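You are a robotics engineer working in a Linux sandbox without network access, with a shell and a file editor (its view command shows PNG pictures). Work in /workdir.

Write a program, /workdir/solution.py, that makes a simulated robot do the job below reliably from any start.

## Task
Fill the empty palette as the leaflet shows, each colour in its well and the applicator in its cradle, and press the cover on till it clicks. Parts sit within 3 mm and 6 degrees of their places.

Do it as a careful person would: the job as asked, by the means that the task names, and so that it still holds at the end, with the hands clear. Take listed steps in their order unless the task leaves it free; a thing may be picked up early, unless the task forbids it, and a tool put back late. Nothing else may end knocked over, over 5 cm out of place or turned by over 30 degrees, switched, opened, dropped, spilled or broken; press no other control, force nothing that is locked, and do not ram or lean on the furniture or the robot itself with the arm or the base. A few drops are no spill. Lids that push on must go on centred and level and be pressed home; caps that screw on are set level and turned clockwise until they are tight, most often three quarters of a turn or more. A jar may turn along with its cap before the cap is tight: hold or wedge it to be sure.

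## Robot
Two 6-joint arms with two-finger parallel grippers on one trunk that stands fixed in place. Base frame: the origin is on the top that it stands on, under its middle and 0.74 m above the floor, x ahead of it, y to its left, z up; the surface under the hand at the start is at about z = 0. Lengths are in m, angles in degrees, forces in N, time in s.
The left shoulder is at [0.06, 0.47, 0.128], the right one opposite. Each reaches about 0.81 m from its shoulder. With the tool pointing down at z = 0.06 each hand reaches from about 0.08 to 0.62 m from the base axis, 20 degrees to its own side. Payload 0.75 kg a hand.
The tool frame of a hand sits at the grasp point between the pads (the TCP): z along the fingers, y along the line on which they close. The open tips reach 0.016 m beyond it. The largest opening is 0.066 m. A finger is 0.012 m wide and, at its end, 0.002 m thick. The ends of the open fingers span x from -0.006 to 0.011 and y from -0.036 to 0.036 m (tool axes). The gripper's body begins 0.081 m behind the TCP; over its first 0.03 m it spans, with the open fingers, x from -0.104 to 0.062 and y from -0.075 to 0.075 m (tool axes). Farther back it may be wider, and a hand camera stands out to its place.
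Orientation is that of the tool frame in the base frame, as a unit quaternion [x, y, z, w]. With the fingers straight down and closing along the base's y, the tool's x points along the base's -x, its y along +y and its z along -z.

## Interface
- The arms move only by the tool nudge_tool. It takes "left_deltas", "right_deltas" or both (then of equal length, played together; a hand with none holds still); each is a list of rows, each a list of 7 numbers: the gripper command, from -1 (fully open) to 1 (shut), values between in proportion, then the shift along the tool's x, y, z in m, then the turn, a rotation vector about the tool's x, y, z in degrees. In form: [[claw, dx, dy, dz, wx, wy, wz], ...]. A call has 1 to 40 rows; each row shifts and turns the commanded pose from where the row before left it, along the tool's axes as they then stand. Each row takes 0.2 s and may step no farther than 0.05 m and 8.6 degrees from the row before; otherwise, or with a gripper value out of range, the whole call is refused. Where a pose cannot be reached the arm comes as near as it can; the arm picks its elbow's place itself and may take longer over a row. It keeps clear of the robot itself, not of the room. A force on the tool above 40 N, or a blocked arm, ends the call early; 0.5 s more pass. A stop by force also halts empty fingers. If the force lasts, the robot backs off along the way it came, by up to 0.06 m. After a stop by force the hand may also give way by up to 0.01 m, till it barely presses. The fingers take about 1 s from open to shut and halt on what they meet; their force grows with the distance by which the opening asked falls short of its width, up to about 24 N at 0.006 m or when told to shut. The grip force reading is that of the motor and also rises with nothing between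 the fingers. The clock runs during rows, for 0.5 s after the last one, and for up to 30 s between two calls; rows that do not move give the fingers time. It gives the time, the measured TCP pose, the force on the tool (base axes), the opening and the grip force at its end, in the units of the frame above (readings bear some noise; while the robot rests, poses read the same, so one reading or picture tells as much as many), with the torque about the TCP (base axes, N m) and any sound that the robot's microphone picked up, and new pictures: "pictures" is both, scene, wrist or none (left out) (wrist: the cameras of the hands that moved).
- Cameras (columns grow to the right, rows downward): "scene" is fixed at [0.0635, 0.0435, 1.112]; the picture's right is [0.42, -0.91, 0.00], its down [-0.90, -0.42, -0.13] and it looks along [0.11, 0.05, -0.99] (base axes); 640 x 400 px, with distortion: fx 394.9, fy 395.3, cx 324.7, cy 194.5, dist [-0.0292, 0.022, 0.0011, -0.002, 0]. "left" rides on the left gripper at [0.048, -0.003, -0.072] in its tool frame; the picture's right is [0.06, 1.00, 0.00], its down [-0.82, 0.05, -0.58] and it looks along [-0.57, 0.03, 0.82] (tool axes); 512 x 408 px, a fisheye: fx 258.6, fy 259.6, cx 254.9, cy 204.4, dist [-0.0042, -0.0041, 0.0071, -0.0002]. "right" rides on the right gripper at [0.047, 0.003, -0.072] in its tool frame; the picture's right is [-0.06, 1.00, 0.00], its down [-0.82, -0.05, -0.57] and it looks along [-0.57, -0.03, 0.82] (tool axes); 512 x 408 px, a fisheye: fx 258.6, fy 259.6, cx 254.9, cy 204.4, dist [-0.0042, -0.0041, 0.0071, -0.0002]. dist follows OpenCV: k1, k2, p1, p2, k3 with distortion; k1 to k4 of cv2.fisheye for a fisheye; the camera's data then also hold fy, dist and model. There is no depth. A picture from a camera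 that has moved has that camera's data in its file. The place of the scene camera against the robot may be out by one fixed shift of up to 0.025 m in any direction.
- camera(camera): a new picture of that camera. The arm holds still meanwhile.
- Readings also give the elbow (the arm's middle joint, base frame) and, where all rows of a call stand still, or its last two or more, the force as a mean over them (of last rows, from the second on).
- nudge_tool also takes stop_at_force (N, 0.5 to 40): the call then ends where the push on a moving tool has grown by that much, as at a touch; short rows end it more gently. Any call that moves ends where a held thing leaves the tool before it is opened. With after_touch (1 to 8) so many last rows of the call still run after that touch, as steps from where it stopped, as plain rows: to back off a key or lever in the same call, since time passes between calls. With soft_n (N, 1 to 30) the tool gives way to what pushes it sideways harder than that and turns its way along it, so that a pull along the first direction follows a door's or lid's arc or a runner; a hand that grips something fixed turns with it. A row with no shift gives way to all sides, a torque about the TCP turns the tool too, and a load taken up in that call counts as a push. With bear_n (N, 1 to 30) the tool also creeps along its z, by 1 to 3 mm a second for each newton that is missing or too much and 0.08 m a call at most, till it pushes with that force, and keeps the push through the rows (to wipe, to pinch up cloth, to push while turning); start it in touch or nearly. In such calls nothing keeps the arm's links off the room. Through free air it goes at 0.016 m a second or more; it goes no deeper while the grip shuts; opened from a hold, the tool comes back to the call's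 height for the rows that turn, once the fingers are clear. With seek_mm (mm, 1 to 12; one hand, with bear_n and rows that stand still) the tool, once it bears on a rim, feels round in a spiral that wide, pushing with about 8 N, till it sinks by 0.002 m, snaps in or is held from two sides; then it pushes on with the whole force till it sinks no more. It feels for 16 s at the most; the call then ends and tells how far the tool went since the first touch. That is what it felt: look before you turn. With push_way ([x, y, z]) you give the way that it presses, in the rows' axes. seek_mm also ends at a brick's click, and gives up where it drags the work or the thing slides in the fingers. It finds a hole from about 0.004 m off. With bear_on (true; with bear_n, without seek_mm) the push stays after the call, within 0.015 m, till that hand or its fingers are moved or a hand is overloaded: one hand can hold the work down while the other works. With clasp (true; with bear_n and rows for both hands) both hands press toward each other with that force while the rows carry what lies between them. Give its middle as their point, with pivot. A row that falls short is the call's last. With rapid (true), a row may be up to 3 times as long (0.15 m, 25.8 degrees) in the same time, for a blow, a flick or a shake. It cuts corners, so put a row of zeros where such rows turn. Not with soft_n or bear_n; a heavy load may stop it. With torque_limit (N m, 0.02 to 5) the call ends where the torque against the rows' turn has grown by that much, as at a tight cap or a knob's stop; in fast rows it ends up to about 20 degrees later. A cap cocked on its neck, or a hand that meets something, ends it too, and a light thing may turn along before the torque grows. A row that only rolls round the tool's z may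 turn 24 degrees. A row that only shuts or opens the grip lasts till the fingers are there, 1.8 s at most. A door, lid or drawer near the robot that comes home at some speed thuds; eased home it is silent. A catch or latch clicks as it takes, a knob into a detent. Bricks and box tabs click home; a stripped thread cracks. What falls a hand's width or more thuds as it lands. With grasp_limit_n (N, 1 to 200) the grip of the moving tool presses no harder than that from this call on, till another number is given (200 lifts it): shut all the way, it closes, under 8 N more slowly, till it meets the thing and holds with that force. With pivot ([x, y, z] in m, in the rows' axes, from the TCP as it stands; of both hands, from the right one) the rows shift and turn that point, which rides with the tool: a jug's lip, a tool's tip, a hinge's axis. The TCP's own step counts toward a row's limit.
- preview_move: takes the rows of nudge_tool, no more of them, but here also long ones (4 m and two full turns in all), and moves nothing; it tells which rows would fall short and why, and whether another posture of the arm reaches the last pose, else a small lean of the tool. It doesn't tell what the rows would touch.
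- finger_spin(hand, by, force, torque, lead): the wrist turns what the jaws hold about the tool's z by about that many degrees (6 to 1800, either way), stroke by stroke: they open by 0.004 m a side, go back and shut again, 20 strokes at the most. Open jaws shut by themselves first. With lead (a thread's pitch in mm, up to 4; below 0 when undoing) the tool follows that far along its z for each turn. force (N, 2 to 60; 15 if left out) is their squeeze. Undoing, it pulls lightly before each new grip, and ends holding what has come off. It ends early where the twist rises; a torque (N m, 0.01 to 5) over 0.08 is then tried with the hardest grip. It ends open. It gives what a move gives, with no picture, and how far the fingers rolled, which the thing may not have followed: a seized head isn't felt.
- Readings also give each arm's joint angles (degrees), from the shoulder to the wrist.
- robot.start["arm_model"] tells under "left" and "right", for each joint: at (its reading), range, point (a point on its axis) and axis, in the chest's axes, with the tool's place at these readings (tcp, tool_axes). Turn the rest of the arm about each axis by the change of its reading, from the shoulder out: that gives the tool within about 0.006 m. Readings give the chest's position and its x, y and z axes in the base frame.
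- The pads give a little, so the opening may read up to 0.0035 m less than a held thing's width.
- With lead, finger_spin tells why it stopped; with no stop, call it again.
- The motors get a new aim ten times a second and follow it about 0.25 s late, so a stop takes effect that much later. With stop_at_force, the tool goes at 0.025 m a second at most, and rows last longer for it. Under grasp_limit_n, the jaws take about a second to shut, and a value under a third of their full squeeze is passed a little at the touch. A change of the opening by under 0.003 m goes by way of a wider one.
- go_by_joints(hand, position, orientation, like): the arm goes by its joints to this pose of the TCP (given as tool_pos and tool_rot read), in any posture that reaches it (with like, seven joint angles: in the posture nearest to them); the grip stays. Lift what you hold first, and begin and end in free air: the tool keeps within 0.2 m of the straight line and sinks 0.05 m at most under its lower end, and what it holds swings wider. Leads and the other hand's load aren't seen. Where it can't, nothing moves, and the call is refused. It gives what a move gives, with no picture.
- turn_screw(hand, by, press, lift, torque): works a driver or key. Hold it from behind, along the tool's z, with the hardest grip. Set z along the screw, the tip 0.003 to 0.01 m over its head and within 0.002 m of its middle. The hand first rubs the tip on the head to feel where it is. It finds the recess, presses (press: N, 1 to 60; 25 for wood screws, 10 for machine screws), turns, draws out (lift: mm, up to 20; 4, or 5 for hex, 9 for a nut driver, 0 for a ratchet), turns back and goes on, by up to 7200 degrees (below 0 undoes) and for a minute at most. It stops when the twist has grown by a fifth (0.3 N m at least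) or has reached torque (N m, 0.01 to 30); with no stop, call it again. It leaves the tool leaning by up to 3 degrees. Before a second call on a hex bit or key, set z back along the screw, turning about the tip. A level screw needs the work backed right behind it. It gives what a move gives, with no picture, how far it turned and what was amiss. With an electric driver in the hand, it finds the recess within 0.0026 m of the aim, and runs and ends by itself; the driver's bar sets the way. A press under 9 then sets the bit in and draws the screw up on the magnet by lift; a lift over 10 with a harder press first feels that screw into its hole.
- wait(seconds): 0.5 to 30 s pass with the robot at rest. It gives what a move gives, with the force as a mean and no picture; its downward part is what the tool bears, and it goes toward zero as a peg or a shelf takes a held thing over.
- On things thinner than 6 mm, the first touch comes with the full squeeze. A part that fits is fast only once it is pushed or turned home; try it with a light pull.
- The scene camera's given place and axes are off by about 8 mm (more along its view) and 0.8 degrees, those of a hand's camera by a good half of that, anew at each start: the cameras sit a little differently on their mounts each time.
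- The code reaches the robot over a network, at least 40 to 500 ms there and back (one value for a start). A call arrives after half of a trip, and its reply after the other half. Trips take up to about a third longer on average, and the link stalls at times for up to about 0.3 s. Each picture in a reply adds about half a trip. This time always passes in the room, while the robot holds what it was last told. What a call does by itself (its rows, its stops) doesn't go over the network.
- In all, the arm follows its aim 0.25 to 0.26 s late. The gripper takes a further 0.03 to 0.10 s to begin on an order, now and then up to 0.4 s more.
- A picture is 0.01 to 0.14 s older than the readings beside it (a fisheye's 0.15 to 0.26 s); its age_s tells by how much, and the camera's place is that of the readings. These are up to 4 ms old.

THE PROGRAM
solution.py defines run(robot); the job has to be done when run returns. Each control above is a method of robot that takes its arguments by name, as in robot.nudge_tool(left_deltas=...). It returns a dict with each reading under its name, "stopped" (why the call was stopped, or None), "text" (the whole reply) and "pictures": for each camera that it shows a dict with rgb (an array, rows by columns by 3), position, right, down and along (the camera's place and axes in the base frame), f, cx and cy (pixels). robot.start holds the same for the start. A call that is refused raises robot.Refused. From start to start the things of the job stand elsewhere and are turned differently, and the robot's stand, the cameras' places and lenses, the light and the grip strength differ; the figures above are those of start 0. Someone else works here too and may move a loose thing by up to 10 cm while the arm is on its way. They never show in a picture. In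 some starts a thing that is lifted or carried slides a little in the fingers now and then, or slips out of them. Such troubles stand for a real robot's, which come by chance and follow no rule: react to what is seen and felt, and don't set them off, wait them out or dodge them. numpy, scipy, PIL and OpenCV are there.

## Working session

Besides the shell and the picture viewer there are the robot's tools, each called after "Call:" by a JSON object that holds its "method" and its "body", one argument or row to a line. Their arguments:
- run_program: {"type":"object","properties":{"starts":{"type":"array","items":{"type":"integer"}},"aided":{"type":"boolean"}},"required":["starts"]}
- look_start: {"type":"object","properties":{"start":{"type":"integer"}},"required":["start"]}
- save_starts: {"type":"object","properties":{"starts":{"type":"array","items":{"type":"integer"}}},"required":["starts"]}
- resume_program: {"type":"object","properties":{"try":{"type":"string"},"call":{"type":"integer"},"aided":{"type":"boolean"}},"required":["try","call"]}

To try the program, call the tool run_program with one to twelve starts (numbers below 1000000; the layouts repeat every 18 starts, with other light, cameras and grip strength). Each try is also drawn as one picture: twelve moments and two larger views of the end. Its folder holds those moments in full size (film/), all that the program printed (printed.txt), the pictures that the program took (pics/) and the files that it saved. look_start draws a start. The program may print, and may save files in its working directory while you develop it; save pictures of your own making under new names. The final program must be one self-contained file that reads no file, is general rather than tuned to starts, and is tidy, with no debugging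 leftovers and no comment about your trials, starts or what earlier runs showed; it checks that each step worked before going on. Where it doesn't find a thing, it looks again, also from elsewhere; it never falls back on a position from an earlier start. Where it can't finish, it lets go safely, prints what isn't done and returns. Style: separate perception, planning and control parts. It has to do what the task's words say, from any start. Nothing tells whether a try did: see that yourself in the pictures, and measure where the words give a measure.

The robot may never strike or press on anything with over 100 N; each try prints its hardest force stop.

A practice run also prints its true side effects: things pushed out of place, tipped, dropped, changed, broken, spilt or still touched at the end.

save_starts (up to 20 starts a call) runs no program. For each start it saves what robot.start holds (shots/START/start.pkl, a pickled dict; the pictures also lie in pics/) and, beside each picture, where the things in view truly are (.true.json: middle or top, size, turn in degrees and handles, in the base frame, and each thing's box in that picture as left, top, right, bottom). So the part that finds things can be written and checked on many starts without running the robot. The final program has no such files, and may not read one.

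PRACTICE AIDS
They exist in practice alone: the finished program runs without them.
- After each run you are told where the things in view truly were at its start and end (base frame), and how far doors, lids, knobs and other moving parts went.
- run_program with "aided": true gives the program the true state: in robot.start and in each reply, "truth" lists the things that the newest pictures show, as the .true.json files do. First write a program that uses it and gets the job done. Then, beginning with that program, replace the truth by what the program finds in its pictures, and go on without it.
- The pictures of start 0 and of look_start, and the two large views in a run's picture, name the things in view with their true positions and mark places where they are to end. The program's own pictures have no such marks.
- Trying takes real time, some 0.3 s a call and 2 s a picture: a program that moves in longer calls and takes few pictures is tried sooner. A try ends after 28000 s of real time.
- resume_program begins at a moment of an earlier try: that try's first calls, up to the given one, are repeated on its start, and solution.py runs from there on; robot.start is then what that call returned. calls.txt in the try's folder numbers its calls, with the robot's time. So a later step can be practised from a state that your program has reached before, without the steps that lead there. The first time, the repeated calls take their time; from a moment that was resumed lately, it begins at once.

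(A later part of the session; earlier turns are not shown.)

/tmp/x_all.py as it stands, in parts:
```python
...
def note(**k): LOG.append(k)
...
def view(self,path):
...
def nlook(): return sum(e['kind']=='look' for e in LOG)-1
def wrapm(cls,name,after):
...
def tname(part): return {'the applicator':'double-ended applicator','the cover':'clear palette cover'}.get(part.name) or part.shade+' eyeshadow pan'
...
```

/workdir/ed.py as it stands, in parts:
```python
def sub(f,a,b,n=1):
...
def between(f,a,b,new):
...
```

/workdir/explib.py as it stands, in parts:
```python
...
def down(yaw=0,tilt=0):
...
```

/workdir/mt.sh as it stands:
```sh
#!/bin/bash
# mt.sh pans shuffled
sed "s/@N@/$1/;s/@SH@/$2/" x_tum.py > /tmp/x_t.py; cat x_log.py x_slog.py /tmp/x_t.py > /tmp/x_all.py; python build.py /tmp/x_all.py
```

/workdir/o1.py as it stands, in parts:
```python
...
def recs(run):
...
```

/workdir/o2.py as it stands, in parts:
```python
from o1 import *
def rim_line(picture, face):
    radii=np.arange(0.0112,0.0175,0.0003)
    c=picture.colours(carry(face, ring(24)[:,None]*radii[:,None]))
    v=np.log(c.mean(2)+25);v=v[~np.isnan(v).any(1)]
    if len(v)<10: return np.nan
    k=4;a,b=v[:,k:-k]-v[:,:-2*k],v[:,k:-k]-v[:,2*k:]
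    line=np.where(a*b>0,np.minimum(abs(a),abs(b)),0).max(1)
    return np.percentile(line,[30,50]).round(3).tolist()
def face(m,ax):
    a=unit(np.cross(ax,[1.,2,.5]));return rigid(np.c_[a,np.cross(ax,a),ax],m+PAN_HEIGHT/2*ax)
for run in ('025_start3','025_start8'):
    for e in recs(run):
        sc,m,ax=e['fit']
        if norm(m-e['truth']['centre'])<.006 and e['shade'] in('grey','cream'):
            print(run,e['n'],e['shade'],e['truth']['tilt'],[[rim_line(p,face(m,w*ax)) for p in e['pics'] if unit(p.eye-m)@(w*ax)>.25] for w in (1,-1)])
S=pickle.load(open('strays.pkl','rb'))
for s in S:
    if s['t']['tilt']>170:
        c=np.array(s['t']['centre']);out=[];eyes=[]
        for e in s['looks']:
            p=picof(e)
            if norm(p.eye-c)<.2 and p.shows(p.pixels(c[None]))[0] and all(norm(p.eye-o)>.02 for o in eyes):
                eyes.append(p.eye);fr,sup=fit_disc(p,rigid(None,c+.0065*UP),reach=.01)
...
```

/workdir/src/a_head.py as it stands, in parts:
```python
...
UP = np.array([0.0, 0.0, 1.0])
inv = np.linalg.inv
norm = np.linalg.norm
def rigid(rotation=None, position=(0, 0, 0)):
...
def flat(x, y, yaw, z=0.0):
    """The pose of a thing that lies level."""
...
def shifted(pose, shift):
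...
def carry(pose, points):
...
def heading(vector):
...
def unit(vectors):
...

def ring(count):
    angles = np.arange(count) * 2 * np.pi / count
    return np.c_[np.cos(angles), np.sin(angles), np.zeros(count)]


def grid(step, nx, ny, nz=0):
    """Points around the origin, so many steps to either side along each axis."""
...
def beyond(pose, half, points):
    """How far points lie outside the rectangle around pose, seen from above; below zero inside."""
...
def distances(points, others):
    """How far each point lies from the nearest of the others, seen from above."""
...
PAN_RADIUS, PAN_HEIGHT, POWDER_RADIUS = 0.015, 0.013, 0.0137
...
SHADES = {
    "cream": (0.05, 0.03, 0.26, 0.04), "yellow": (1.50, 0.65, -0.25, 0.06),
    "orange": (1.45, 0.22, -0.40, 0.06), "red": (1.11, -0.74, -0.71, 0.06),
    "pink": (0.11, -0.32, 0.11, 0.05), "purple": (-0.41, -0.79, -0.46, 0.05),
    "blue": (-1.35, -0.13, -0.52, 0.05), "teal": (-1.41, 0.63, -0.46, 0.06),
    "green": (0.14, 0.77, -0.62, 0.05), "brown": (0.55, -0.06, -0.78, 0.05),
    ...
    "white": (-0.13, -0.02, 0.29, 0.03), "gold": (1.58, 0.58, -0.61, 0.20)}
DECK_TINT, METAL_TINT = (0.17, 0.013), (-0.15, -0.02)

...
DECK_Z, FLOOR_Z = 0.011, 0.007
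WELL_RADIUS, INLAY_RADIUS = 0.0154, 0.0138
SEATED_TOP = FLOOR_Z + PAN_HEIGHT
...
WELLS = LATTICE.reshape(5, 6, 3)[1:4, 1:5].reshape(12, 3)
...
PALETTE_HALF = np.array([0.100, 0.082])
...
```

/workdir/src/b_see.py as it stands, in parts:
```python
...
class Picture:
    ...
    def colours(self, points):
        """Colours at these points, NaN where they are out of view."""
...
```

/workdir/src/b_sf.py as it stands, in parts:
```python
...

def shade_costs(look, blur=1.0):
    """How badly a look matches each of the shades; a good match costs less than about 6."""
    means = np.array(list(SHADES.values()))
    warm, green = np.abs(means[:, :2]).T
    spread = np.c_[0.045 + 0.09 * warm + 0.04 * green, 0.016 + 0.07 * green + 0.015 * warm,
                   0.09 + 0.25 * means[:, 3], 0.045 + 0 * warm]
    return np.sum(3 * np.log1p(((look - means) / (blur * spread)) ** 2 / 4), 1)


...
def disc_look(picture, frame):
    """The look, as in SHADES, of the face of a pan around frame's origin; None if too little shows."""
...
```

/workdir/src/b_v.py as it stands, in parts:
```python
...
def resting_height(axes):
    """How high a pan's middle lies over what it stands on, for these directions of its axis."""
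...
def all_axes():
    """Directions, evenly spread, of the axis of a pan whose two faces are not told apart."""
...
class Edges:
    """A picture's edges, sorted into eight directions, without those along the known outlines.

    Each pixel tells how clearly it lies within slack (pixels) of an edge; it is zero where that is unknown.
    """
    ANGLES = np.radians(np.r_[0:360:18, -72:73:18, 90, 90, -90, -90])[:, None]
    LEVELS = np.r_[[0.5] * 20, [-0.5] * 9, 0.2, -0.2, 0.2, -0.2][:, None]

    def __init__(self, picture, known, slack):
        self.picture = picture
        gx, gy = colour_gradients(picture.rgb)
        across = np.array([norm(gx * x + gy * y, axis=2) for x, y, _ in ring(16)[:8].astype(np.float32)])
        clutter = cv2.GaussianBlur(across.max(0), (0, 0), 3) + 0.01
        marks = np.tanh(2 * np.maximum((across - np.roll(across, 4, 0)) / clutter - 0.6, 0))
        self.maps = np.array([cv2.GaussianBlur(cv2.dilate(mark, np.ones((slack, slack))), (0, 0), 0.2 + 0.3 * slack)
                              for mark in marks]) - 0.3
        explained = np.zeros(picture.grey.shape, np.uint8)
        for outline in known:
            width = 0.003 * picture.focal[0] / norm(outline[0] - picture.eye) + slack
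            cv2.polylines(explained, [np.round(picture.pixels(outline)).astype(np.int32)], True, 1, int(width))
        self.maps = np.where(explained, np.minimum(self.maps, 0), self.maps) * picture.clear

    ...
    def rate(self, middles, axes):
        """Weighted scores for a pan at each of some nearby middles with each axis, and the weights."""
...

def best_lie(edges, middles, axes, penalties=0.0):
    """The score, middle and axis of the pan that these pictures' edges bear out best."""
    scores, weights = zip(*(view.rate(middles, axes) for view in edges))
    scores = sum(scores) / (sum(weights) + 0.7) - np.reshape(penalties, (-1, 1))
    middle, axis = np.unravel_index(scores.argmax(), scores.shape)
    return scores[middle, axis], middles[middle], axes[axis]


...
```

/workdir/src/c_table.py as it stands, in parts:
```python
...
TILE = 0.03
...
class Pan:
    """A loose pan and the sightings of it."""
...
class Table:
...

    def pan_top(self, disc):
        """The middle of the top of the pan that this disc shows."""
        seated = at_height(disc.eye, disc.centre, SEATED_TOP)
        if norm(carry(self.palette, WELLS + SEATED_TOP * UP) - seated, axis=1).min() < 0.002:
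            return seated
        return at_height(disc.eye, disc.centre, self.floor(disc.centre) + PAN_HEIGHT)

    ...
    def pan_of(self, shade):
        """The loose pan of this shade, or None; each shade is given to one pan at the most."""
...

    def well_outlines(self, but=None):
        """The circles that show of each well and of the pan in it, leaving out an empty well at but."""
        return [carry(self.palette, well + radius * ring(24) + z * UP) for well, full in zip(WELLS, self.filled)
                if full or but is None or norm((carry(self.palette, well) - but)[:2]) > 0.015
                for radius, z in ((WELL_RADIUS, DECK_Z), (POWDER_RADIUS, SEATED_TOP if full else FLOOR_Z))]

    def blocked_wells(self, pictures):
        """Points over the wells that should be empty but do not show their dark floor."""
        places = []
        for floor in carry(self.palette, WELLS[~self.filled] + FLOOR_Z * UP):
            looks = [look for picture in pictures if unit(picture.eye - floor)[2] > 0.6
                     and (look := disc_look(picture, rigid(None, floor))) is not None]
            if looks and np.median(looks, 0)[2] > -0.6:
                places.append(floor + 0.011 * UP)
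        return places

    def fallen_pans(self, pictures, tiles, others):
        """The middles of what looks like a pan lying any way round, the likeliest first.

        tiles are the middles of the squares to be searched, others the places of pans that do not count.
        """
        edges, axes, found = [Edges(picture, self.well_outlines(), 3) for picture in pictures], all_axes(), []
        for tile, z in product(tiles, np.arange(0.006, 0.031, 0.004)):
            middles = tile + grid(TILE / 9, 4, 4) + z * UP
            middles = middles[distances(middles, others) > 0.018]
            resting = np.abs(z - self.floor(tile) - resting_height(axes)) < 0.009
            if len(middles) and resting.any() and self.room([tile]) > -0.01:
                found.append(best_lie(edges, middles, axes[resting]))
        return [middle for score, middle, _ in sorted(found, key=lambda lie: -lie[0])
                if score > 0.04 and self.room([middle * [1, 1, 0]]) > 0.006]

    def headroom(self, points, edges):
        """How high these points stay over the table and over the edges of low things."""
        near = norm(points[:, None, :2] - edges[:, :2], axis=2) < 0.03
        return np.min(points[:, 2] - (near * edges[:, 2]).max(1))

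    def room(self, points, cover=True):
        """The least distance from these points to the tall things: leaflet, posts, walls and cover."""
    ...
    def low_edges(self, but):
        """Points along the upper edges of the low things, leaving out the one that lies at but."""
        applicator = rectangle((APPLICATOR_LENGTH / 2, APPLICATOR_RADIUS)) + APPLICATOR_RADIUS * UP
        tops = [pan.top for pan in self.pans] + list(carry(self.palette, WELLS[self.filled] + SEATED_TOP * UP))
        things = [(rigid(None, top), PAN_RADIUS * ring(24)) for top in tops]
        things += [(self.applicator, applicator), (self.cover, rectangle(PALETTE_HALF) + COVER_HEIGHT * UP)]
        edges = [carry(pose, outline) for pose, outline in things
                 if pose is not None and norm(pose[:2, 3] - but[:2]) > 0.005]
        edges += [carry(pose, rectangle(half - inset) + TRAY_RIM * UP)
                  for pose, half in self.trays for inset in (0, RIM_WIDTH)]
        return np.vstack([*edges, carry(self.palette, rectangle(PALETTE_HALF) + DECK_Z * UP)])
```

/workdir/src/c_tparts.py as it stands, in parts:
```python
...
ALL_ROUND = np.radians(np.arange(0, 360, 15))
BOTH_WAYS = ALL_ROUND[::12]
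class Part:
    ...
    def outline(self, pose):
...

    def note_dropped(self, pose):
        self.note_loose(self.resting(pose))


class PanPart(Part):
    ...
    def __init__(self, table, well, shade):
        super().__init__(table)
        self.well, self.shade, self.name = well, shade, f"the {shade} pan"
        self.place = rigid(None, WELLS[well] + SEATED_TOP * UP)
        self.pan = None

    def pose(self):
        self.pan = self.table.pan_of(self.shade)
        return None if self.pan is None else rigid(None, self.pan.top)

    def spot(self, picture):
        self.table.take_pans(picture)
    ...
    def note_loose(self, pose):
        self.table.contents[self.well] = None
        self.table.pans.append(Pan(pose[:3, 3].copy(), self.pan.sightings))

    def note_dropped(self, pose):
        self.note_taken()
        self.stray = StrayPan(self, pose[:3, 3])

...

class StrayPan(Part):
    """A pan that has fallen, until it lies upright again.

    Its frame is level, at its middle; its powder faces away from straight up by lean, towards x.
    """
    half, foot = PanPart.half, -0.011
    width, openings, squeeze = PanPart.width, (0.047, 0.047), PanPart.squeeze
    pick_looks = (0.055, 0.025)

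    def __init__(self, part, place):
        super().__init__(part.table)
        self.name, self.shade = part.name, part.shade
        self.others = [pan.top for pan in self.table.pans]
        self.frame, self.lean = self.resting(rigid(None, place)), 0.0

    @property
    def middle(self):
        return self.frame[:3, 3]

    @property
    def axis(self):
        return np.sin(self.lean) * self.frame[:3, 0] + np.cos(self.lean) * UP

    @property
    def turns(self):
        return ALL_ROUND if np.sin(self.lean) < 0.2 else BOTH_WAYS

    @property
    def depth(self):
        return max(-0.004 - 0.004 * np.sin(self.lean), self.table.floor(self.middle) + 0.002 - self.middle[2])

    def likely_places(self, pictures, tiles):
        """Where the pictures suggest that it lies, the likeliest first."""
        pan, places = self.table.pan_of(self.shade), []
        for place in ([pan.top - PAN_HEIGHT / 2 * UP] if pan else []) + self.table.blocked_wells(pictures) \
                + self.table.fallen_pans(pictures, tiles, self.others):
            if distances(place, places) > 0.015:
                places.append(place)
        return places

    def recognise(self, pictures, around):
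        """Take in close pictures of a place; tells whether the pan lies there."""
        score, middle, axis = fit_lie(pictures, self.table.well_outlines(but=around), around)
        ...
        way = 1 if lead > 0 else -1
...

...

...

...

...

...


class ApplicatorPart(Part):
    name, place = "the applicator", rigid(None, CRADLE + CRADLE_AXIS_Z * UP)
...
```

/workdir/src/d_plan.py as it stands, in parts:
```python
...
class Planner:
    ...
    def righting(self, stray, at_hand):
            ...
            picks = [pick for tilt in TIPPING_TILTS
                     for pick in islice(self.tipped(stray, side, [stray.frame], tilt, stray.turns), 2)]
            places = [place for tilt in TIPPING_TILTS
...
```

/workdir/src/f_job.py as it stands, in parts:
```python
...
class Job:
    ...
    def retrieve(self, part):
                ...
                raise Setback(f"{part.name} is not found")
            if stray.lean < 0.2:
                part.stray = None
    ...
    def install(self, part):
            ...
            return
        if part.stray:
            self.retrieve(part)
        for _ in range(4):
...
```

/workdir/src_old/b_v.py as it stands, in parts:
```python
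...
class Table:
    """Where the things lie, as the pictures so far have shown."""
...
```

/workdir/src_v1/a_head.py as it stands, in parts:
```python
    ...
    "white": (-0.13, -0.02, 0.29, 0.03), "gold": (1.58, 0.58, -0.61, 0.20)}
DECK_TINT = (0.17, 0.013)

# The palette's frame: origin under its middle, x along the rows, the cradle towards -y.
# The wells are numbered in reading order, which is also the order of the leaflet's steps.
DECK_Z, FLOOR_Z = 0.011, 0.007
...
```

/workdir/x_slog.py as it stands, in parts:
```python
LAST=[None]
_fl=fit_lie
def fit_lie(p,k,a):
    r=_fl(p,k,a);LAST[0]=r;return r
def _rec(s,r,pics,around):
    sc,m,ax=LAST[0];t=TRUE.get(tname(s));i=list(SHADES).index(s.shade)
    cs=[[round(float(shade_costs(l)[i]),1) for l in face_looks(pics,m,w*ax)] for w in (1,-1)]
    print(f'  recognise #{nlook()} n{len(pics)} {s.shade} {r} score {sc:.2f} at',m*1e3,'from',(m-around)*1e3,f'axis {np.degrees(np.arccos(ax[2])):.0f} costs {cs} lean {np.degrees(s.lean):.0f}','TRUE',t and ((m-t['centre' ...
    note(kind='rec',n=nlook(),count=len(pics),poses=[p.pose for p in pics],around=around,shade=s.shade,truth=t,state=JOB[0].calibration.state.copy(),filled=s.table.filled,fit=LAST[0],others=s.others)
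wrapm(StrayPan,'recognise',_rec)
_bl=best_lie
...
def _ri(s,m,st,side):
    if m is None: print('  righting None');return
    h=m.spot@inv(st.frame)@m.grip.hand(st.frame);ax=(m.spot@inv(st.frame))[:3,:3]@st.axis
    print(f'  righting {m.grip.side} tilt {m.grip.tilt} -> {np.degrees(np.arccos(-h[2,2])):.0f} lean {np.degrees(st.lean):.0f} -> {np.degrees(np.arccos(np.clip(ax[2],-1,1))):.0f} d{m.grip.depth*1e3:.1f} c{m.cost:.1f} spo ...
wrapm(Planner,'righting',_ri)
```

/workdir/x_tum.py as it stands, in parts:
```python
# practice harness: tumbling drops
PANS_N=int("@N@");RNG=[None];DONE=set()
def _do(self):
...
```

```bash
cd /workdir && cat > /tmp/e.py <<'EOF'
from ed import *
between('src/b_v.py','def best_lie(',None,'''def best_lie(edges, middles, axes, floor):
    """The score, middle and axis of the pan, resting on or over floor, that the edges bear out best."""
    scores, weights = zip(*(view.rate(middles, axes) for view in edges))
    above = middles[:, 2:] - resting_height(axes) - floor
    scores = sum(scores) / (sum(weights) + 0.7) - 30 * np.maximum(np.abs(above - 0.008) - 0.011, 0)
    middle, axis = np.unravel_index(scores.argmax(), scores.shape)
    return scores[middle, axis], middles[middle], axes[axis]


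def fit_lie(edges, around, floor):
    """Like best_lie, from close pictures of a pan that lies near around."""
    score, middle, axis = best_lie(edges, around + grid(0.002, 6, 6, 4), all_axes(), floor)
    for step, turn in ((0.001, 0.12), (0.0005, 0.05)):
        axes = unit(carry(facing(axis), grid(turn, 2, 2) + UP))
        score, middle, axis = best_lie(edges, middle + grid(step, 3, 3, 3), axes, floor)
    return score, middle, axis


def face_costs(pictures, middle, axis, shade):
    """For each picture of the face to which axis points, how badly it matches powder and bare metal.

    Turned aside, powder looks darker, and metal mirrors the table instead of the ceiling.
    """
    face, aside, costs = shifted(facing(axis), middle + PAN_HEIGHT / 2 * axis), 1 - max(axis[2], 0), []
    for picture in pictures:
        look = disc_look(picture, face) if unit(picture.eye - middle) @ axis > 0.25 else None
        if look is not None:
            powder = shade_costs(look + aside * np.array([0, 0, 0.8, -0.2]), blur=1 + 1.5 * aside)
            means, spread = np.array(METAL_LOOKS) @ [1 - aside, aside]
            costs.append((powder[list(SHADES).index(shade)], 2 + misfit_cost(look, means, spread)))
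    return np.reshape(costs, (-1, 2))
''')
sub('src/b_sf.py','''    return np.sum(3 * np.log1p(((look - means) / (blur * spread)) ** 2 / 4), 1)
''','''    return misfit_cost(look, means, blur * spread)
''')
sub('src/b_sf.py','''def shade_costs(look''','''def misfit_cost(look, means, spread):
    return np.sum(3 * np.log1p(((look - means) / spread) ** 2 / 4), -1)


def shade_costs(look''')
sub('src/a_head.py','DECK_TINT, METAL_TINT = (0.17, 0.013), (-0.15, -0.02)','''DECK_TINT = (0.17, 0.013)
# The same four figures for a pan's bare underside, facing up and aside; then how much they vary.
METAL_LOOKS = ([(-0.13, 0.15), (-0.02, 0.02), (0.0, -0.35), (0.12, 0.15)],
               [(0.07, 0.2), (0.025, 0.04), (0.3, 0.2), (0.15, 0.15)])''')
sub('src/a_head.py','def ring(count):','''def facing(axis):
    """A pose at the origin whose z is this axis."""
    across = unit(np.cross(axis, [1.0, 2.0, 0.5]))
    return rigid(np.c_[across, np.cross(axis, across), axis])


def ring(count):''')
EOF
PYTHONPATH=. python /tmp/e.py; cat > o3.py <<'EOF'
from o1 import *
class Cal: pass
def table_of(e):
    c=Cal();c.palette=flat(*e['state'][:3]);t=Table(c);t.contents=['x' if f else None for f in e['filled']];return t
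if __name__=='__main__':
  for run in sys.argv[1:]:
    for e in recs(run):
        t=table_of(e);a=e['around'];out=[]
        floor=FLOOR_Z if beyond(t.palette,PALETTE_HALF,a)<-.012 else 0
        for known in (t.well_outlines(but=a),[]):
            sc,m,ax=fit_lie([Edges(p,known,3) for p in e['pics']],a,floor)
            f,b=(face_costs(e['pics'],m,w*ax,e['shade']) for w in (1,-1))
            h=[np.r_[f[:,0],b[:,1]],np.r_[f[:,1],b[:,0]]]
            out.append(f"{'T' if norm(m-e['truth']['centre'])<.006 else '-'} {sc:5.2f} z{m[2]*1e3:3.0f} ax{np.degrees(np.arccos(ax[2])):3.0f} n{len(h[0])} "+(' '.join(f'{x.mean():4.1f}' for x in h) if len(h[0]) else '         '))
        print(run[-7:],f"{e['n']:3d} {e['shade']:6s} {e['truth']['tilt']:3d}",' | '.join(out))
EOF
time python o3.py 025_start3 025_start8
```

```text
_start3  22 grey   180 -  0.11 z 16 ax 28 n4 20.3 12.1 | -  0.12 z 16 ax 28 n4 20.3 12.1
_start3  29 grey   180 T  0.17 z 18 ax  4 n4  2.5  2.6 | T  0.28 z 18 ax  3 n4  2.6  2.7
_start3  33 grey   180 -  0.02 z 22 ax100 n2 10.9  4.6 | -  0.02 z 22 ax100 n2 10.7  4.4
_start3  37 grey   180 - -0.02 z 14 ax 53 n3  7.1  4.0 | - -0.02 z 14 ax 53 n3  7.1  4.0
_start3  57 grey   180 T  0.16 z 17 ax  6 n4  2.9  2.7 | T  0.28 z 18 ax  4 n4  2.9  2.7
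_start3  61 grey   180 -  0.13 z 23 ax 63 n1 30.3 24.3 | -  0.13 z 23 ax 63 n1 30.3 24.3
_start3  65 grey   180 -  0.19 z 20 ax 60 n0           | -  0.19 z 20 ax 60 n0          
_start3  69 grey   180 - -0.04 z 19 ax 67 n2  8.1  4.8 | - -0.04 z 19 ax 67 n2  8.1  4.8
_start3  73 grey   180 -  0.03 z 14 ax 57 n1 15.3 11.1 | -  0.03 z 14 ax 57 n1 15.3 11.1
_start3  77 grey   180 -  0.01 z 16 ax 74 n2  7.0  6.1 | -  0.01 z 16 ax 74 n2  7.0  6.1
_start3  90 green   92 -  0.12 z 15 ax 20 n4 21.2  8.7 | -  0.13 z 16 ax 20 n4 22.8  9.7
_start3  97 green   92 T  0.26 z 21 ax 87 n3 18.8  1.4 | T  0.27 z 21 ax 86 n3 18.8  1.4
_start3 101 green   92 -  0.19 z 14 ax 65 n1 15.9  7.6 | -  0.19 z 14 ax 65 n1 15.9  7.6
_start3 105 green   92 -  0.02 z 22 ax 70 n2  7.3  9.2 | -  0.03 z 28 ax 71 n2 16.7 14.5
_start3 125 green   92 T  0.29 z 22 ax 86 n3 18.9  1.3 | T  0.29 z 22 ax 87 n4 19.7  1.2
_start3 129 green   92 -  0.17 z 14 ax 49 n0           | -  0.17 z 14 ax 49 n0          
_start3 133 green   92 -  0.02 z 25 ax 67 n1 13.4  2.7 | -  0.02 z 25 ax 67 n1 13.4  2.7
_start3 137 green   92 - -0.15 z 30 ax 46 n1 15.5  6.5 | - -0.15 z 30 ax 46 n1 15.5  6.5
_start3 141 green   92 -  0.03 z 14 ax 57 n1 18.0  9.6 | -  0.03 z 14 ax 57 n1 18.0  9.6
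_start3 308 yellow  30 -  0.12 z 16 ax 49 n2 17.2  5.1 | -  0.12 z 16 ax 49 n2 17.2  5.1
_start3 315 yellow  30 T  0.39 z 12 ax 35 n4  1.2 30.1 | T  0.41 z 12 ax 31 n4  1.0 30.6
_start3 322 yellow   0 T  0.41 z  6 ax  0 n4  1.5 31.9 | T  0.41 z  6 ax  0 n4  1.5 31.9
_start3 334 blue    92 - -0.01 z 14 ax 77 n2 14.0  4.9 | - -0.01 z 14 ax 77 n2 14.0  4.9
_start3 341 blue    92 -  0.05 z 17 ax 61 n2 20.4 10.4 | -  0.05 z 17 ax 61 n2 20.4 10.4
_start3 345 blue    92 -  0.06 z 18 ax 60 n2 21.2 10.6 | -  0.06 z 18 ax 60 n2 21.2 10.6
_start3 349 blue    92 -  0.13 z 27 ax 70 n1 21.2 20.1 | -  0.13 z 27 ax 70 n1 21.2 20.1
_start3 369 blue    92 T  0.40 z 16 ax 94 n4  2.3 16.5 | T  0.40 z 16 ax 94 n4  2.3 16.5
_start3 373 blue    92 - -0.02 z 26 ax 67 n1 14.7  3.3 | - -0.02 z 26 ax 67 n1 14.7  3.3
_start3 377 blue    92 -  0.02 z 30 ax 70 n2  9.3  7.2 | -  0.02 z 30 ax 70 n2  9.3  7.2
_start3 381 blue    92 -  0.04 z 22 ax 57 n1 13.0  2.5 | -  0.04 z 22 ax 57 n1 13.0  2.5
_start3 385 blue    92 -  0.19 z 13 ax 49 n0           | -  0.19 z 13 ax 49 n0          
_start3 389 blue    92 - -0.18 z 14 ax 70 n2  5.3 14.1 | - -0.18 z 14 ax 70 n2  5.3 14.1
_start8  22 grey    36 - -0.04 z 27 ax 45 n3 14.7  8.6 | -  0.04 z 28 ax 44 n3 13.1  9.0
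_start8  29 grey    36 T  0.48 z 14 ax 35 n4  1.1  3.0 | T  0.48 z 14 ax 35 n4  1.1  3.0
_start8  35 grey    36 T  0.47 z 14 ax 38 n3  1.1  3.1 | T  0.47 z 14 ax 38 n3  1.1  3.1
_start8  42 grey     0 T  0.41 z  6 ax  5 n4  2.5  2.2 | T  0.41 z  6 ax  5 n4  2.5  2.2
_start8  55 orange   0 -  0.01 z 13 ax  6 n4 16.2  2.7 | -  0.49 z 14 ax  0 n4 16.3  2.7
_start8  62 orange   0 T  0.44 z 14 ax  5 n4  2.0 28.8 | T  0.45 z 14 ax  3 n4  2.0 28.8
_start8  75 cream   92 - -0.07 z 30 ax 67 n1 12.5  9.5 | -  0.08 z 22 ax 80 n2  7.1  9.1
_start8  82 cream   92 T  0.33 z 22 ax 88 n2  3.5  2.7 | T  0.38 z 22 ax 88 n2  3.3  2.8
_start8  89 cream    0 T  0.43 z  6 ax  0 n4  1.6  8.3 | T  0.43 z  6 ax  0 n4  1.6  8.3
_start8 101 black    0 -  0.01 z 13 ax  7 n4 10.8  2.4 | -  0.46 z 14 ax  3 n4 10.8  2.4
_start8 108 black    0 T  0.36 z 19 ax  6 n4  1.5  7.7 | T  0.40 z 19 ax  6 n4  1.3  7.6
real	0m43.681s
user	0m41.562s
sys	0m2.088s
```

```bash
cd /workdir && cat > /tmp/e.py <<'EOF'
from ed import *
between('src/b_v.py','def face_costs(',None,'''def rim_line(picture, face):
    """How clearly a thin line runs round this face of a pan, as the rim does round the powder."""
    profiles = picture.colours(carry(face, ring(24)[:, None] * np.arange(0.0112, 0.0175, 0.0003)[:, None]))
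    shade = np.log(profiles.mean(2) + 25)
    inner, outer = shade[:, 4:-4] - shade[:, :-8], shade[:, 4:-4] - shade[:, 8:]
    return np.median(np.where(inner * outer > 0, np.minimum(np.abs(inner), np.abs(outer)), 0).max(1))


def face_costs(pictures, middle, axis, shade):
    """For each picture of the face to which axis points, how badly it matches powder and bare metal.

    Turned aside, powder looks darker, and metal mirrors the table instead of the ceiling.
    """
    face, aside, costs = shifted(facing(axis), middle + PAN_HEIGHT / 2 * axis), 1 - max(axis[2], 0), []
    for picture in pictures:
        look = disc_look(picture, face) if unit(picture.eye - middle) @ axis > 0.25 else None
        if look is not None:
            powder = shade_costs(look + aside * np.array([0, 0, 0.8, -0.2]), blur=1 + 1.5 * aside)
            metal = misfit_cost(look, *np.array(METAL_LOOKS) @ [1 - aside, aside])
            costs.append((powder[list(SHADES).index(shade)], metal + 4 * np.tanh(rim_line(picture, face) / 0.05)))
    return np.reshape(costs, (-1, 2))
''')
sub('src/b_v.py','def __init__(self, picture, known, slack):','def __init__(self, picture, known=()):')
sub('src/b_v.py','''np.array([cv2.GaussianBlur(cv2.dilate(mark, np.ones((slack, slack))), (0, 0), 0.2 + 0.3 * slack)
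                              for mark in marks]) - 0.3''','''np.array([cv2.GaussianBlur(cv2.dilate(mark, np.ones((3, 3))), (0, 0), 1.1) for mark in marks]) - 0.3''')
sub('src/b_v.py','norm(outline[0] - picture.eye) + slack','norm(outline[0] - picture.eye) + 3')
sub('src/b_v.py','Each pixel tells how clearly it lies within slack (pixels) of an edge; it is zero where that is unknown.','Each pixel tells how clearly it lies on or next to an edge; it is zero where that is unknown.')
between('src/c_table.py','    def well_outlines(self','    def blocked_wells','''    def lowest_floor(self, point):
        """The least height at which a pan around this point may touch down."""
        return FLOOR_Z if beyond(self.palette, PALETTE_HALF, point) < -0.012 else 0.0

''')
between('src/c_table.py','        edges, axes, found = [Edges','    def headroom','''        wells = [carry(self.palette, well + radius * ring(24) + z * UP) for well, full in zip(WELLS, self.filled)
                 for radius, z in ((WELL_RADIUS, DECK_Z), (POWDER_RADIUS, SEATED_TOP if full else FLOOR_Z))]
        edges, axes, found = [Edges(picture, wells) for picture in pictures], all_axes(), []
        for tile, z in product(tiles, np.arange(0.006, 0.031, 0.004)):
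            middles = tile + grid(TILE / 9, 4, 4) + z * UP
            middles = middles[distances(middles, others) > 0.018]
            resting = np.abs(z - self.floor(tile) - resting_height(axes)) < 0.009
            if len(middles) and resting.any() and self.room([tile]) > -0.01:
                found.append(best_lie(edges, middles, axes[resting], self.lowest_floor(tile)))
        return [middle for score, middle, _ in sorted(found, key=lambda lie: -lie[0])
                if score > 0.04 and self.room([middle * [1, 1, 0]]) > 0.006]

''')
between('src/c_tparts.py','class StrayPan(Part)','class ApplicatorPart','''class StrayPan(Part):
    """A pan that has fallen, until it lies upright again. Its axis points from its middle to its powder."""
    half, width, squeeze = PanPart.half, PanPart.width, PanPart.squeeze
    foot, openings, pick_looks = -0.011, (0.047, 0.047), (0.055, 0.025)

    def __init__(self, part, pose):
        super().__init__(part.table)
        self.name, self.shade = part.name, part.shade
        self.others = self.table.tops() - PAN_HEIGHT / 2 * UP
        self.middle, self.axis = self.resting(pose)[:3, 3], UP

    @property
    def turns(self):
        return ALL_ROUND if norm(self.axis[:2]) < 0.2 else BOTH_WAYS

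    @property
    def depth(self):
        return max(-0.004 - 0.004 * norm(self.axis[:2]), self.table.floor(self.middle) + 0.002 - self.middle[2])

    def pose(self):
        return flat(*self.middle[:2], heading(self.axis), self.middle[2])

    def resting(self, pose):
        return rigid(pose[:3, :3], super().resting(pose)[:3, 3])

    def likely_places(self, pictures, tiles):
        """Where the pictures suggest that it lies, the likeliest first."""
        pan, places = self.table.pan_of(self.shade), []
        upright = [pan.top - PAN_HEIGHT / 2 * UP] if pan else []
        for place in upright + self.table.blocked_wells(pictures) + self.table.fallen_pans(pictures, tiles, self.others):
            if distances(place, places) > 0.015:
                places.append(place)
        return places

    def recognise(self, pictures, around):
        """Take in close pictures of a place; tells whether it lies there.

        On its edge, the way that it was last known to face settles a doubt about its faces.
        """
        score, middle, axis = fit_lie([Edges(picture) for picture in pictures], around, self.table.lowest_floor(around))
        front, back = (face_costs(pictures, middle, way * axis, self.shade) for way in (1, -1))
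        costs = np.vstack([front, back[:, ::-1]])
        if score < 0.22 or len(costs) < 2 or costs.mean(0).min() > 7.5:
            return False
        if norm(self.others - middle, axis=1).min(initial=1) < 0.010:
            return False
        turned = costs[:, 1].mean() + 2 * axis[:2] @ self.axis[:2] < costs[:, 0].mean()
        self.middle, self.axis = middle, -axis if turned else axis
        self.table.pans = [pan for pan in self.table.pans if distances(pan.top, middle) > 0.018]
        return True

    def spot(self, picture):
        return self.pose()

    def refine(self, picture, pose):
        score, middle, _ = best_lie([Edges(picture)], pose[:3, 3] + grid(0.0007, 10, 10), self.axis[None],
                                    self.table.lowest_floor(self.middle))
        return rigid(pose[:3, :3], middle) if score > 0.1 else None

    def refine_held(self, picture, pose):
        return None

    def note_taken(self):
        pass

    def note_loose(self, pose):
        self.middle, self.axis = pose[:3, 3], (pose @ inv(self.pose()))[:3, :3] @ self.axis


''')
sub('src/c_tparts.py','StrayPan(self, pose[:3, 3])','StrayPan(self, pose)')
sub('src/c_tparts.py','''        self.pan = self.table.pan_of(self.shade)
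        return None if self.pan is None else rigid(None, self.pan.top)
''','''        pan = self.table.pan_of(self.shade)
        self.pan = pan or self.pan
        return None if pan is None else rigid(None, pan.top)
''')
sub('src/c_tparts.py','''        self.table.pans.append(Pan(pose[:3, 3].copy(), self.pan.sightings))
''','''        self.pan = Pan(pose[:3, 3].copy(), self.pan.sightings)
        self.table.pans.append(self.pan)
''')
sub('src/c_tparts.py','''    def note_dropped(self, pose):
        self.note_taken()
''','''    def note_try(self):
        """A pan that takes many tries may have been knocked askew."""
        self.tries += 1
        if self.pan and not self.stray and self.tries % 4 == 0:
            self.note_dropped(rigid(None, self.pan.top))

    def note_dropped(self, pose):
        self.note_taken()
''')
sub('src/c_tparts.py','''        self.pan = None

    def pose''','''        self.pan, self.tries = None, 0

    def pose''')
sub('src/c_table.py','''        tops = [pan.top for pan in self.pans] + list(carry(self.palette, WELLS[self.filled] + SEATED_TOP * UP))
        things = [(rigid(None, top), PAN_RADIUS * ring(24)) for top in tops]''','''        things = [(rigid(None, top), PAN_RADIUS * ring(24)) for top in self.tops()]''')
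sub('src/c_table.py','''    def pan_top(self, disc):''','''    def tops(self):
        """The middles of the tops of all pans, loose or seated."""
        return np.vstack([*(pan.top for pan in self.pans), carry(self.palette, WELLS[self.filled] + SEATED_TOP * UP)])

    def pan_top(self, disc):''')
sub('src/f_job.py','''        if part.stray:
''','''        if isinstance(part, PanPart) and not self.load:
            part.note_try()
        if part.stray:
''')
sub('src/f_job.py','if stray.lean < 0.2:','if stray.axis[2] > 0.98:')
sub('src/f_job.py','stray.frame','stray.pose()')
sub('src/d_plan.py','stray.frame','stray.pose()',0)
between('x_slog.py','_fl=fit_lie','wrapm(StrayPan,\'recognise','''_fl=fit_lie
def fit_lie(*a):
    r=_fl(*a);LAST[0]=r;return r
def _rec(s,r,pics,around):
    sc,m,ax=LAST[0];t=TRUE.get(tname(s));f,b=(face_costs(pics,m,w*ax,s.shade) for w in (1,-1));cs=np.vstack([f,b[:,::-1]])
    print(f'  recognise #{nlook()} n{len(pics)} {s.shade} {r} score {sc:.2f} at',m*1e3,'from',(m-around)*1e3,f'axis {np.degrees(np.arccos(ax[2])):.0f} costs {len(cs)} {len(cs) and cs.mean(0)} lean {np.degrees(np.arccos(np.clip(s.axis[2],-1,1))):.0f}','TRUE',t and ((m-t['centre'])*1e3,t['tilt']))
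    note(kind='rec',n=nlook(),count=len(pics),poses=[p.pose for p in pics],around=around,shade=s.shade,truth=t,state=JOB[0].calibration.state.copy(),filled=s.table.filled,fit=LAST[0],others=s.others)
''')
sub('x_slog.py','st.frame','st.pose()',0)
sub('x_slog.py','np.degrees(st.lean)','np.degrees(np.arccos(st.axis[2]))')
sub('x_tum.py','PANS_N=int','TRIES=4;PANS_N=int')
EOF
PYTHONPATH=. python /tmp/e.py; ./mt.sh 5 1; python -c "import solution"; cat > o3.py <<'EOF'
from o1 import *
class Cal: pass
def table_of(e):
    c=Cal();c.palette=flat(*e['state'][:3]);t=Table(c);t.contents=['x' if f else None for f in e['filled']];return t
if __name__=='__main__':
  for run in sys.argv[1:]:
    for e in recs(run):
        t=table_of(e);a=e['around']
        sc,m,ax=fit_lie([Edges(p) for p in e['pics']],a,t.lowest_floor(a))
        f,b=(face_costs(e['pics'],m,w*ax,e['shade']) for w in (1,-1));c=np.vstack([f,b[:,::-1]]);T=norm(m-e['truth']['centre'])<.006
        if T or sc>.15: print(run[-7:],f"{e['n']:3d} {e['shade']:6s} {e['truth']['tilt']:3d}",f"{'T' if T else '-'} {sc:5.2f} z{m[2]*1e3:3.0f} ax{np.degrees(np.arccos(ax[2])):3.0f} n{len(c)} ",len(c) and c.mean(0).round(1))
EOF
python o3.py 025_start3 025_start8
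```

```text
_start3  29 grey   180 T  0.28 z 18 ax  3 n4  [2.6 1.9]
_start3  57 grey   180 T  0.28 z 18 ax  4 n4  [2.9 2. ]
_start3  65 grey   180 -  0.19 z 20 ax 60 n0  0
_start3  97 green   92 T  0.27 z 21 ax 86 n3  [17.9  1.5]
_start3 101 green   92 -  0.19 z 14 ax 65 n1  [15.9  6.2]
_start3 125 green   92 T  0.29 z 22 ax 87 n4  [18.3  1.2]
_start3 129 green   92 -  0.17 z 14 ax 49 n0  0
_start3 315 yellow  30 T  0.41 z 12 ax 31 n4  [ 1.  32.1]
_start3 322 yellow   0 T  0.41 z  6 ax  0 n4  [ 1.5 33.8]
_start3 369 blue    92 T  0.40 z 16 ax 94 n4  [ 1.7 16. ]
_start3 385 blue    92 -  0.19 z 13 ax 49 n0  0
_start8  29 grey    36 T  0.48 z 14 ax 35 n4  [1.1 4.1]
_start8  35 grey    36 T  0.47 z 14 ax 38 n3  [1.1 4.8]
_start8  42 grey     0 T  0.41 z  6 ax  5 n4  [2.5 3.8]
_start8  55 orange   0 -  0.49 z 14 ax  0 n4  [16.3  4.5]
_start8  62 orange   0 T  0.45 z 14 ax  3 n4  [ 2.  30.6]
_start8  82 cream   92 T  0.38 z 22 ax 88 n2  [4.3 3.7]
_start8  89 cream    0 T  0.43 z  6 ax  0 n4  [1.6 9.1]
_start8 101 black    0 -  0.46 z 14 ax  3 n4  [10.8  4.2]
_start8 108 black    0 T  0.40 z 19 ax  6 n4  [1.3 8.1]
```

Call:
{"method": "run_program", "body": {
  "starts": [3,12,16],
  "aided": true
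}}

```text
start 3: the program ran to its end; ended at 1455 s after 406 calls; force stops 0; side effects: none; picture: runs/026_start3/film.png
truly, at the start (base frame, m): empty palette middle [0.345, -0.068, 0.009], turned -90.0 degrees; cream eyeshadow pan middle [0.267, 0.298, 0.011], turned 88.0 degrees; yellow eyeshadow pan middle [0.439, 0.23, 0.011], turned -68.0 degrees; orange eyeshadow pan middle [0.158, 0.247, 0.007], turned 131.0 degrees; red eyeshadow pan middle [0.35, 0.408, 0.007], turned -142.0 degrees; pink eyeshadow pan middle [0.158, 0.156, 0.007], turned -120.0 degrees; purple eyeshadow pan middle [0.225, -0.104, 0.007], turned 83.0 degrees; blue eyeshadow pan middle [0.204, -0.161, 0.007], turned -109.0 degrees; teal eyeshadow pan middle [0.396, 0.171, 0.011], turned 107.0 degrees; green eyeshadow pan middle [0.473, -0.069, 0.007], turned 102.0 degrees; brown eyeshadow pan middle [0.28, 0.227, 0.011], turned 75.0 degrees; grey eyeshadow pan middle [0.174, 0.08, 0.007], turned -136.0 degrees; black eyeshadow pan middle [0.565, 0.157, 0.007], turned -79.0 degrees; double-ended applicator middle [0.181, -0.034, 0.005], turned -96.0 degrees; clear palette cover middle [0.333, -0.357, 0.024], turned -98.0 degrees; white eyeshadow pan middle [0.317, 0.163, 0.011], turned 90.0 degrees
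truly, at the end (base frame, m): empty palette middle [0.336, -0.096, 0.009], turned -91.0 degrees; cream eyeshadow pan middle [0.267, 0.298, 0.011], turned 88.0 degrees; yellow eyeshadow pan middle [0.389, -0.074, 0.014], turned -60.0 degrees; orange eyeshadow pan middle [0.158, 0.247, 0.007], turned 131.0 degrees; red eyeshadow pan middle [0.35, 0.408, 0.007], turned -142.0 degrees; pink eyeshadow pan middle [0.348, -0.027, 0.014], turned 19.0 degrees; purple eyeshadow pan middle [0.225, -0.104, 0.007], turned 83.0 degrees; blue eyeshadow pan middle [0.347, -0.12, 0.014], turned 38.0 degrees; teal eyeshadow pan middle [0.396, 0.171, 0.011], turned 107.0 degrees; green eyeshadow pan middle [0.526, -0.004, 0.015], turned -171.0 degrees; brown eyeshadow pan middle [0.28, 0.227, 0.011], turned 75.0 degrees; grey eyeshadow pan middle [0.307, -0.113, 0.017], turned -83.0 degrees; black eyeshadow pan middle [0.565, 0.157, 0.007], turned -79.0 degrees; double-ended applicator middle [0.181, -0.034, 0.005], turned -96.0 degrees; clear palette cover middle [0.333, -0.357, 0.024], turned -98.0 degrees; palette cover tray middle [0.305, -0.353, 0.005], turned -98.0 degrees
                                                                                                                                                                                                                                                                                                                                                                                                                                                                                                                                                                                                                                                                                                                                                                                                                                                                                                                                                                                                                                                                                                                                                                                                                                                                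                                                                                                                                                                                                                                                                                                                                                                                                                         
SETBACKS
  DROPPED the grey pan ([0.351, -0.027, 0.016], 12)
  106s #18 the grey pan is not in the fingers
  180s #30 the grey pan is not where it was
  207s #34 the palette is not where it was
  242s #39 the grey pan does not sit in its place
  FAILED the grey pan
  DROPPED the green pan ([0.526, -0.004, 0.015], 92)
  265s #42 the green pan is not in the fingers
  541s #93 the green pan is not found
  609s #109 the green pan is not found
  695s #123 no hand can stand the green pan upright
  FAILED the green pan
  DROPPED the yellow pan ([0.346, -0.165, 0.014], 180)
  728s #126 the yellow pan is not in the fingers
  DROPPED the blue pan ([0.222, -0.199, 0.007], 180)
  975s #160 the blue pan is not in the fingers
  DROPPED the pink pan ([0.288, -0.216, 0.012], 158)
  1228s #198 the pink pan is not in the fingers
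END t 1455.4 cpu 227.199180542 looks 232 sends 404

start 12: the program ran to its end; ended at 1364 s after 334 calls; force stops 4, the hardest at 52 N; side effects: none; picture: runs/026_start12/film.png
truly, at the start (base frame, m): empty palette middle [0.384, -0.049, 0.009], turned 178.0 degrees; cream eyeshadow pan middle [0.481, 0.329, 0.007], turned 176.0 degrees; yellow eyeshadow pan middle [0.587, 0.204, 0.007], turned 179.0 degrees; orange eyeshadow pan middle [0.322, 0.278, 0.011], turned -53.0 degrees; red eyeshadow pan middle [0.245, 0.166, 0.011], turned 67.0 degrees; pink eyeshadow pan middle [0.227, 0.042, 0.007], turned -27.0 degrees; purple eyeshadow pan middle [0.411, 0.154, 0.011], turned -63.0 degrees; blue eyeshadow pan middle [0.399, 0.365, 0.007], turned 35.0 degrees; teal eyeshadow pan middle [0.263, 0.221, 0.011], turned 27.0 degrees; green eyeshadow pan middle [0.264, 0.356, 0.007], turned -68.0 degrees; brown eyeshadow pan middle [0.172, 0.143, 0.007], turned 137.0 degrees; grey eyeshadow pan middle [0.079, 0.22, 0.007], turned 60.0 degrees; black eyeshadow pan middle [0.066, 0.143, 0.007], turned -55.0 degrees; double-ended applicator middle [0.195, -0.109, 0.005], turned 48.0 degrees; clear palette cover middle [0.362, -0.345, 0.024], turned -83.0 degrees; white eyeshadow pan middle [0.317, 0.164, 0.011], turned 90.0 degrees
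truly, at the end (base frame, m): empty palette middle [0.375, -0.076, 0.009], turned -180.0 degrees; cream eyeshadow pan middle [0.481, 0.329, 0.007], turned 176.0 degrees; yellow eyeshadow pan middle [0.587, 0.204, 0.007], turned 179.0 degrees; orange eyeshadow pan middle [0.376, 0.287, 0.007], turned -118.0 degrees; red eyeshadow pan middle [0.306, -0.129, 0.014], turned -106.0 degrees; pink eyeshadow pan middle [0.211, -0.01, 0.007], turned 40.0 degrees; purple eyeshadow pan middle [0.321, 0.095, 0.011], turned -63.0 degrees; blue eyeshadow pan middle [0.399, 0.365, 0.007], turned 35.0 degrees; teal eyeshadow pan middle [0.172, 0.161, 0.011], turned 26.0 degrees; green eyeshadow pan middle [0.264, 0.356, 0.007], turned -68.0 degrees; brown eyeshadow pan middle [0.113, 0.138, 0.007], turned 106.0 degrees; grey eyeshadow pan middle [0.079, 0.22, 0.007], turned 60.0 degrees; black eyeshadow pan middle [0.301, -0.056, 0.019], turned 90.0 degrees; double-ended applicator middle [0.195, -0.109, 0.005], turned 48.0 degrees; clear palette cover middle [0.362, -0.345, 0.024], turned -83.0 degrees; palette cover tray middle [0.334, -0.349, 0.005], turned -83.0 degrees
                                                                                                                                                                                                                                                                                                                                                                                                                                                                                                                                                                                                                                                                                                                                                                                                                                                                                                                                                                                                                                                                                                                                     
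SETBACKS
  DROPPED the black pan ([0.334, -0.029, 0.027], 92)
  110s #18 the black pan is not in the fingers
  402s #69 the black pan is not found
  475s #85 the black pan is not found
  816s #140 the black pan is not found
  FAILED the black pan
  836s #142 the fingers do not get down to the orange pan
  850s #144 the fingers do not get down to the orange pan
  DROPPED the orange pan ([0.376, 0.287, 0.007], 0)
  884s #147 the orange pan is not in the fingers
  907s #155 the left arm was stopped: stopped in row 11 (left hand): the force on the tool passed its limit at 51 N (the r
  FAILED the orange pan
  916s #157 the teal pan is not where it was
  916s #157 the left arm was stopped: stopped in row 11 (left hand): the force on the tool passed its limit at 44 N (the r
  923s #158 the teal pan is not where it was
  924s #159 the left arm was stopped: stopped in row 10 (left hand): the force on the tool passed its limit at 40 N (the r
  FAILED the teal pan
  935s #160 the yellow pan is not where it was
  939s #161 the yellow pan is not where it was
  942s #162 the yellow pan is not where it was
  950s #165 the left arm was stopped: stopped in row 4 (left hand): the force on the tool passed its limit at 52 N (the re
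  FAILED the yellow pan
  DROPPED the red pan ([0.383, -0.091, 0.019], 180)
  986s #168 the red pan is not in the fingers
END t 1363.4 cpu 350.930843776 looks 227 sends 326

start 16: the program ran to its end; ended at 1337 s after 365 calls; force stops 0; side effects: none; picture: runs/026_start16/film.png
truly, at the start (base frame, m): empty palette middle [0.304, -0.057, 0.009], turned -164.0 degrees; cream eyeshadow pan middle [0.635, 0.241, 0.007], turned 78.0 degrees; yellow eyeshadow pan middle [0.463, -0.028, 0.007], turned 143.0 degrees; orange eyeshadow pan middle [0.382, 0.115, 0.011], turned 36.0 degrees; red eyeshadow pan middle [0.47, 0.362, 0.007], turned 19.0 degrees; pink eyeshadow pan middle [0.562, 0.38, 0.007], turned -19.0 degrees; purple eyeshadow pan middle [0.362, 0.36, 0.007], turned 152.0 degrees; blue eyeshadow pan middle [0.221, 0.4, 0.007], turned 130.0 degrees; teal eyeshadow pan middle [0.521, 0.196, 0.007], turned -62.0 degrees; green eyeshadow pan middle [0.312, 0.263, 0.011], turned -10.0 degrees; brown eyeshadow pan middle [0.289, 0.087, 0.011], turned -25.0 degrees; grey eyeshadow pan middle [0.13, 0.062, 0.007], turned -179.0 degrees; black eyeshadow pan middle [0.172, 0.158, 0.007], turned 131.0 degrees; double-ended applicator middle [0.251, -0.372, 0.009], turned -90.0 degrees; clear palette cover middle [0.358, -0.331, 0.024], turned -84.0 degrees; white eyeshadow pan middle [0.317, 0.164, 0.011], turned 90.0 degrees
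truly, at the end (base frame, m): empty palette middle [0.303, -0.058, 0.009], turned -164.0 degrees; cream eyeshadow pan middle [0.635, 0.241, 0.007], turned 78.0 degrees; yellow eyeshadow pan middle [0.463, -0.028, 0.007], turned 143.0 degrees; orange eyeshadow pan middle [0.382, 0.115, 0.011], turned 36.0 degrees; red eyeshadow pan middle [0.47, 0.362, 0.007], turned 19.0 degrees; pink eyeshadow pan middle [0.373, -0.049, 0.014], turned -63.0 degrees; purple eyeshadow pan middle [0.328, -0.062, 0.014], turned -67.0 degrees; blue eyeshadow pan middle [0.221, 0.4, 0.007], turned 130.0 degrees; teal eyeshadow pan middle [0.24, -0.087, 0.014], turned -67.0 degrees; green eyeshadow pan middle [0.312, 0.263, 0.011], turned -10.0 degrees; brown eyeshadow pan middle [0.289, 0.087, 0.011], turned -25.0 degrees; grey eyeshadow pan middle [0.273, -0.034, 0.014], turned -111.0 degrees; black eyeshadow pan middle [0.229, -0.047, 0.014], turned 54.0 degrees; double-ended applicator middle [0.251, -0.372, 0.009], turned -90.0 degrees; clear palette cover middle [0.358, -0.331, 0.024], turned -84.0 degrees; palette cover tray middle [0.33, -0.334, 0.005], turned -84.0 degrees
                                                                                                                                                                                                                                                                                                                                                                                                                                                                                                                                                                                                                                                                                                                                                                                                                                                                                                                                                                                                                                                                                                                                                                                                                                                                 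                                                                                                                                                                                                                                                                                                                                                                                                                                                                                                                                                                                                                                                                        
SETBACKS
  DROPPED the pink pan ([0.587, 0.355, 0.007], 0)
  106s #18 the pink pan is not in the fingers
  DROPPED the teal pan ([0.432, 0.243, 0.011], 0)
  223s #37 the teal pan is not in the fingers
  DROPPED the grey pan ([0.318, -0.165, 0.007], 0)
  503s #84 the grey pan is not in the fingers
  DROPPED the black pan ([0.329, -0.063, 0.022], 92)
  619s #103 the black pan is not in the fingers
  DROPPED the purple pan ([0.344, 0.246, 0.019], 92)
  797s #129 the purple pan is not in the fingers
  1110s #188 the purple pan is not found
  1172s #204 the purple pan is not found
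END t 1337.4 cpu 280.230129407 looks 227 sends 361
```

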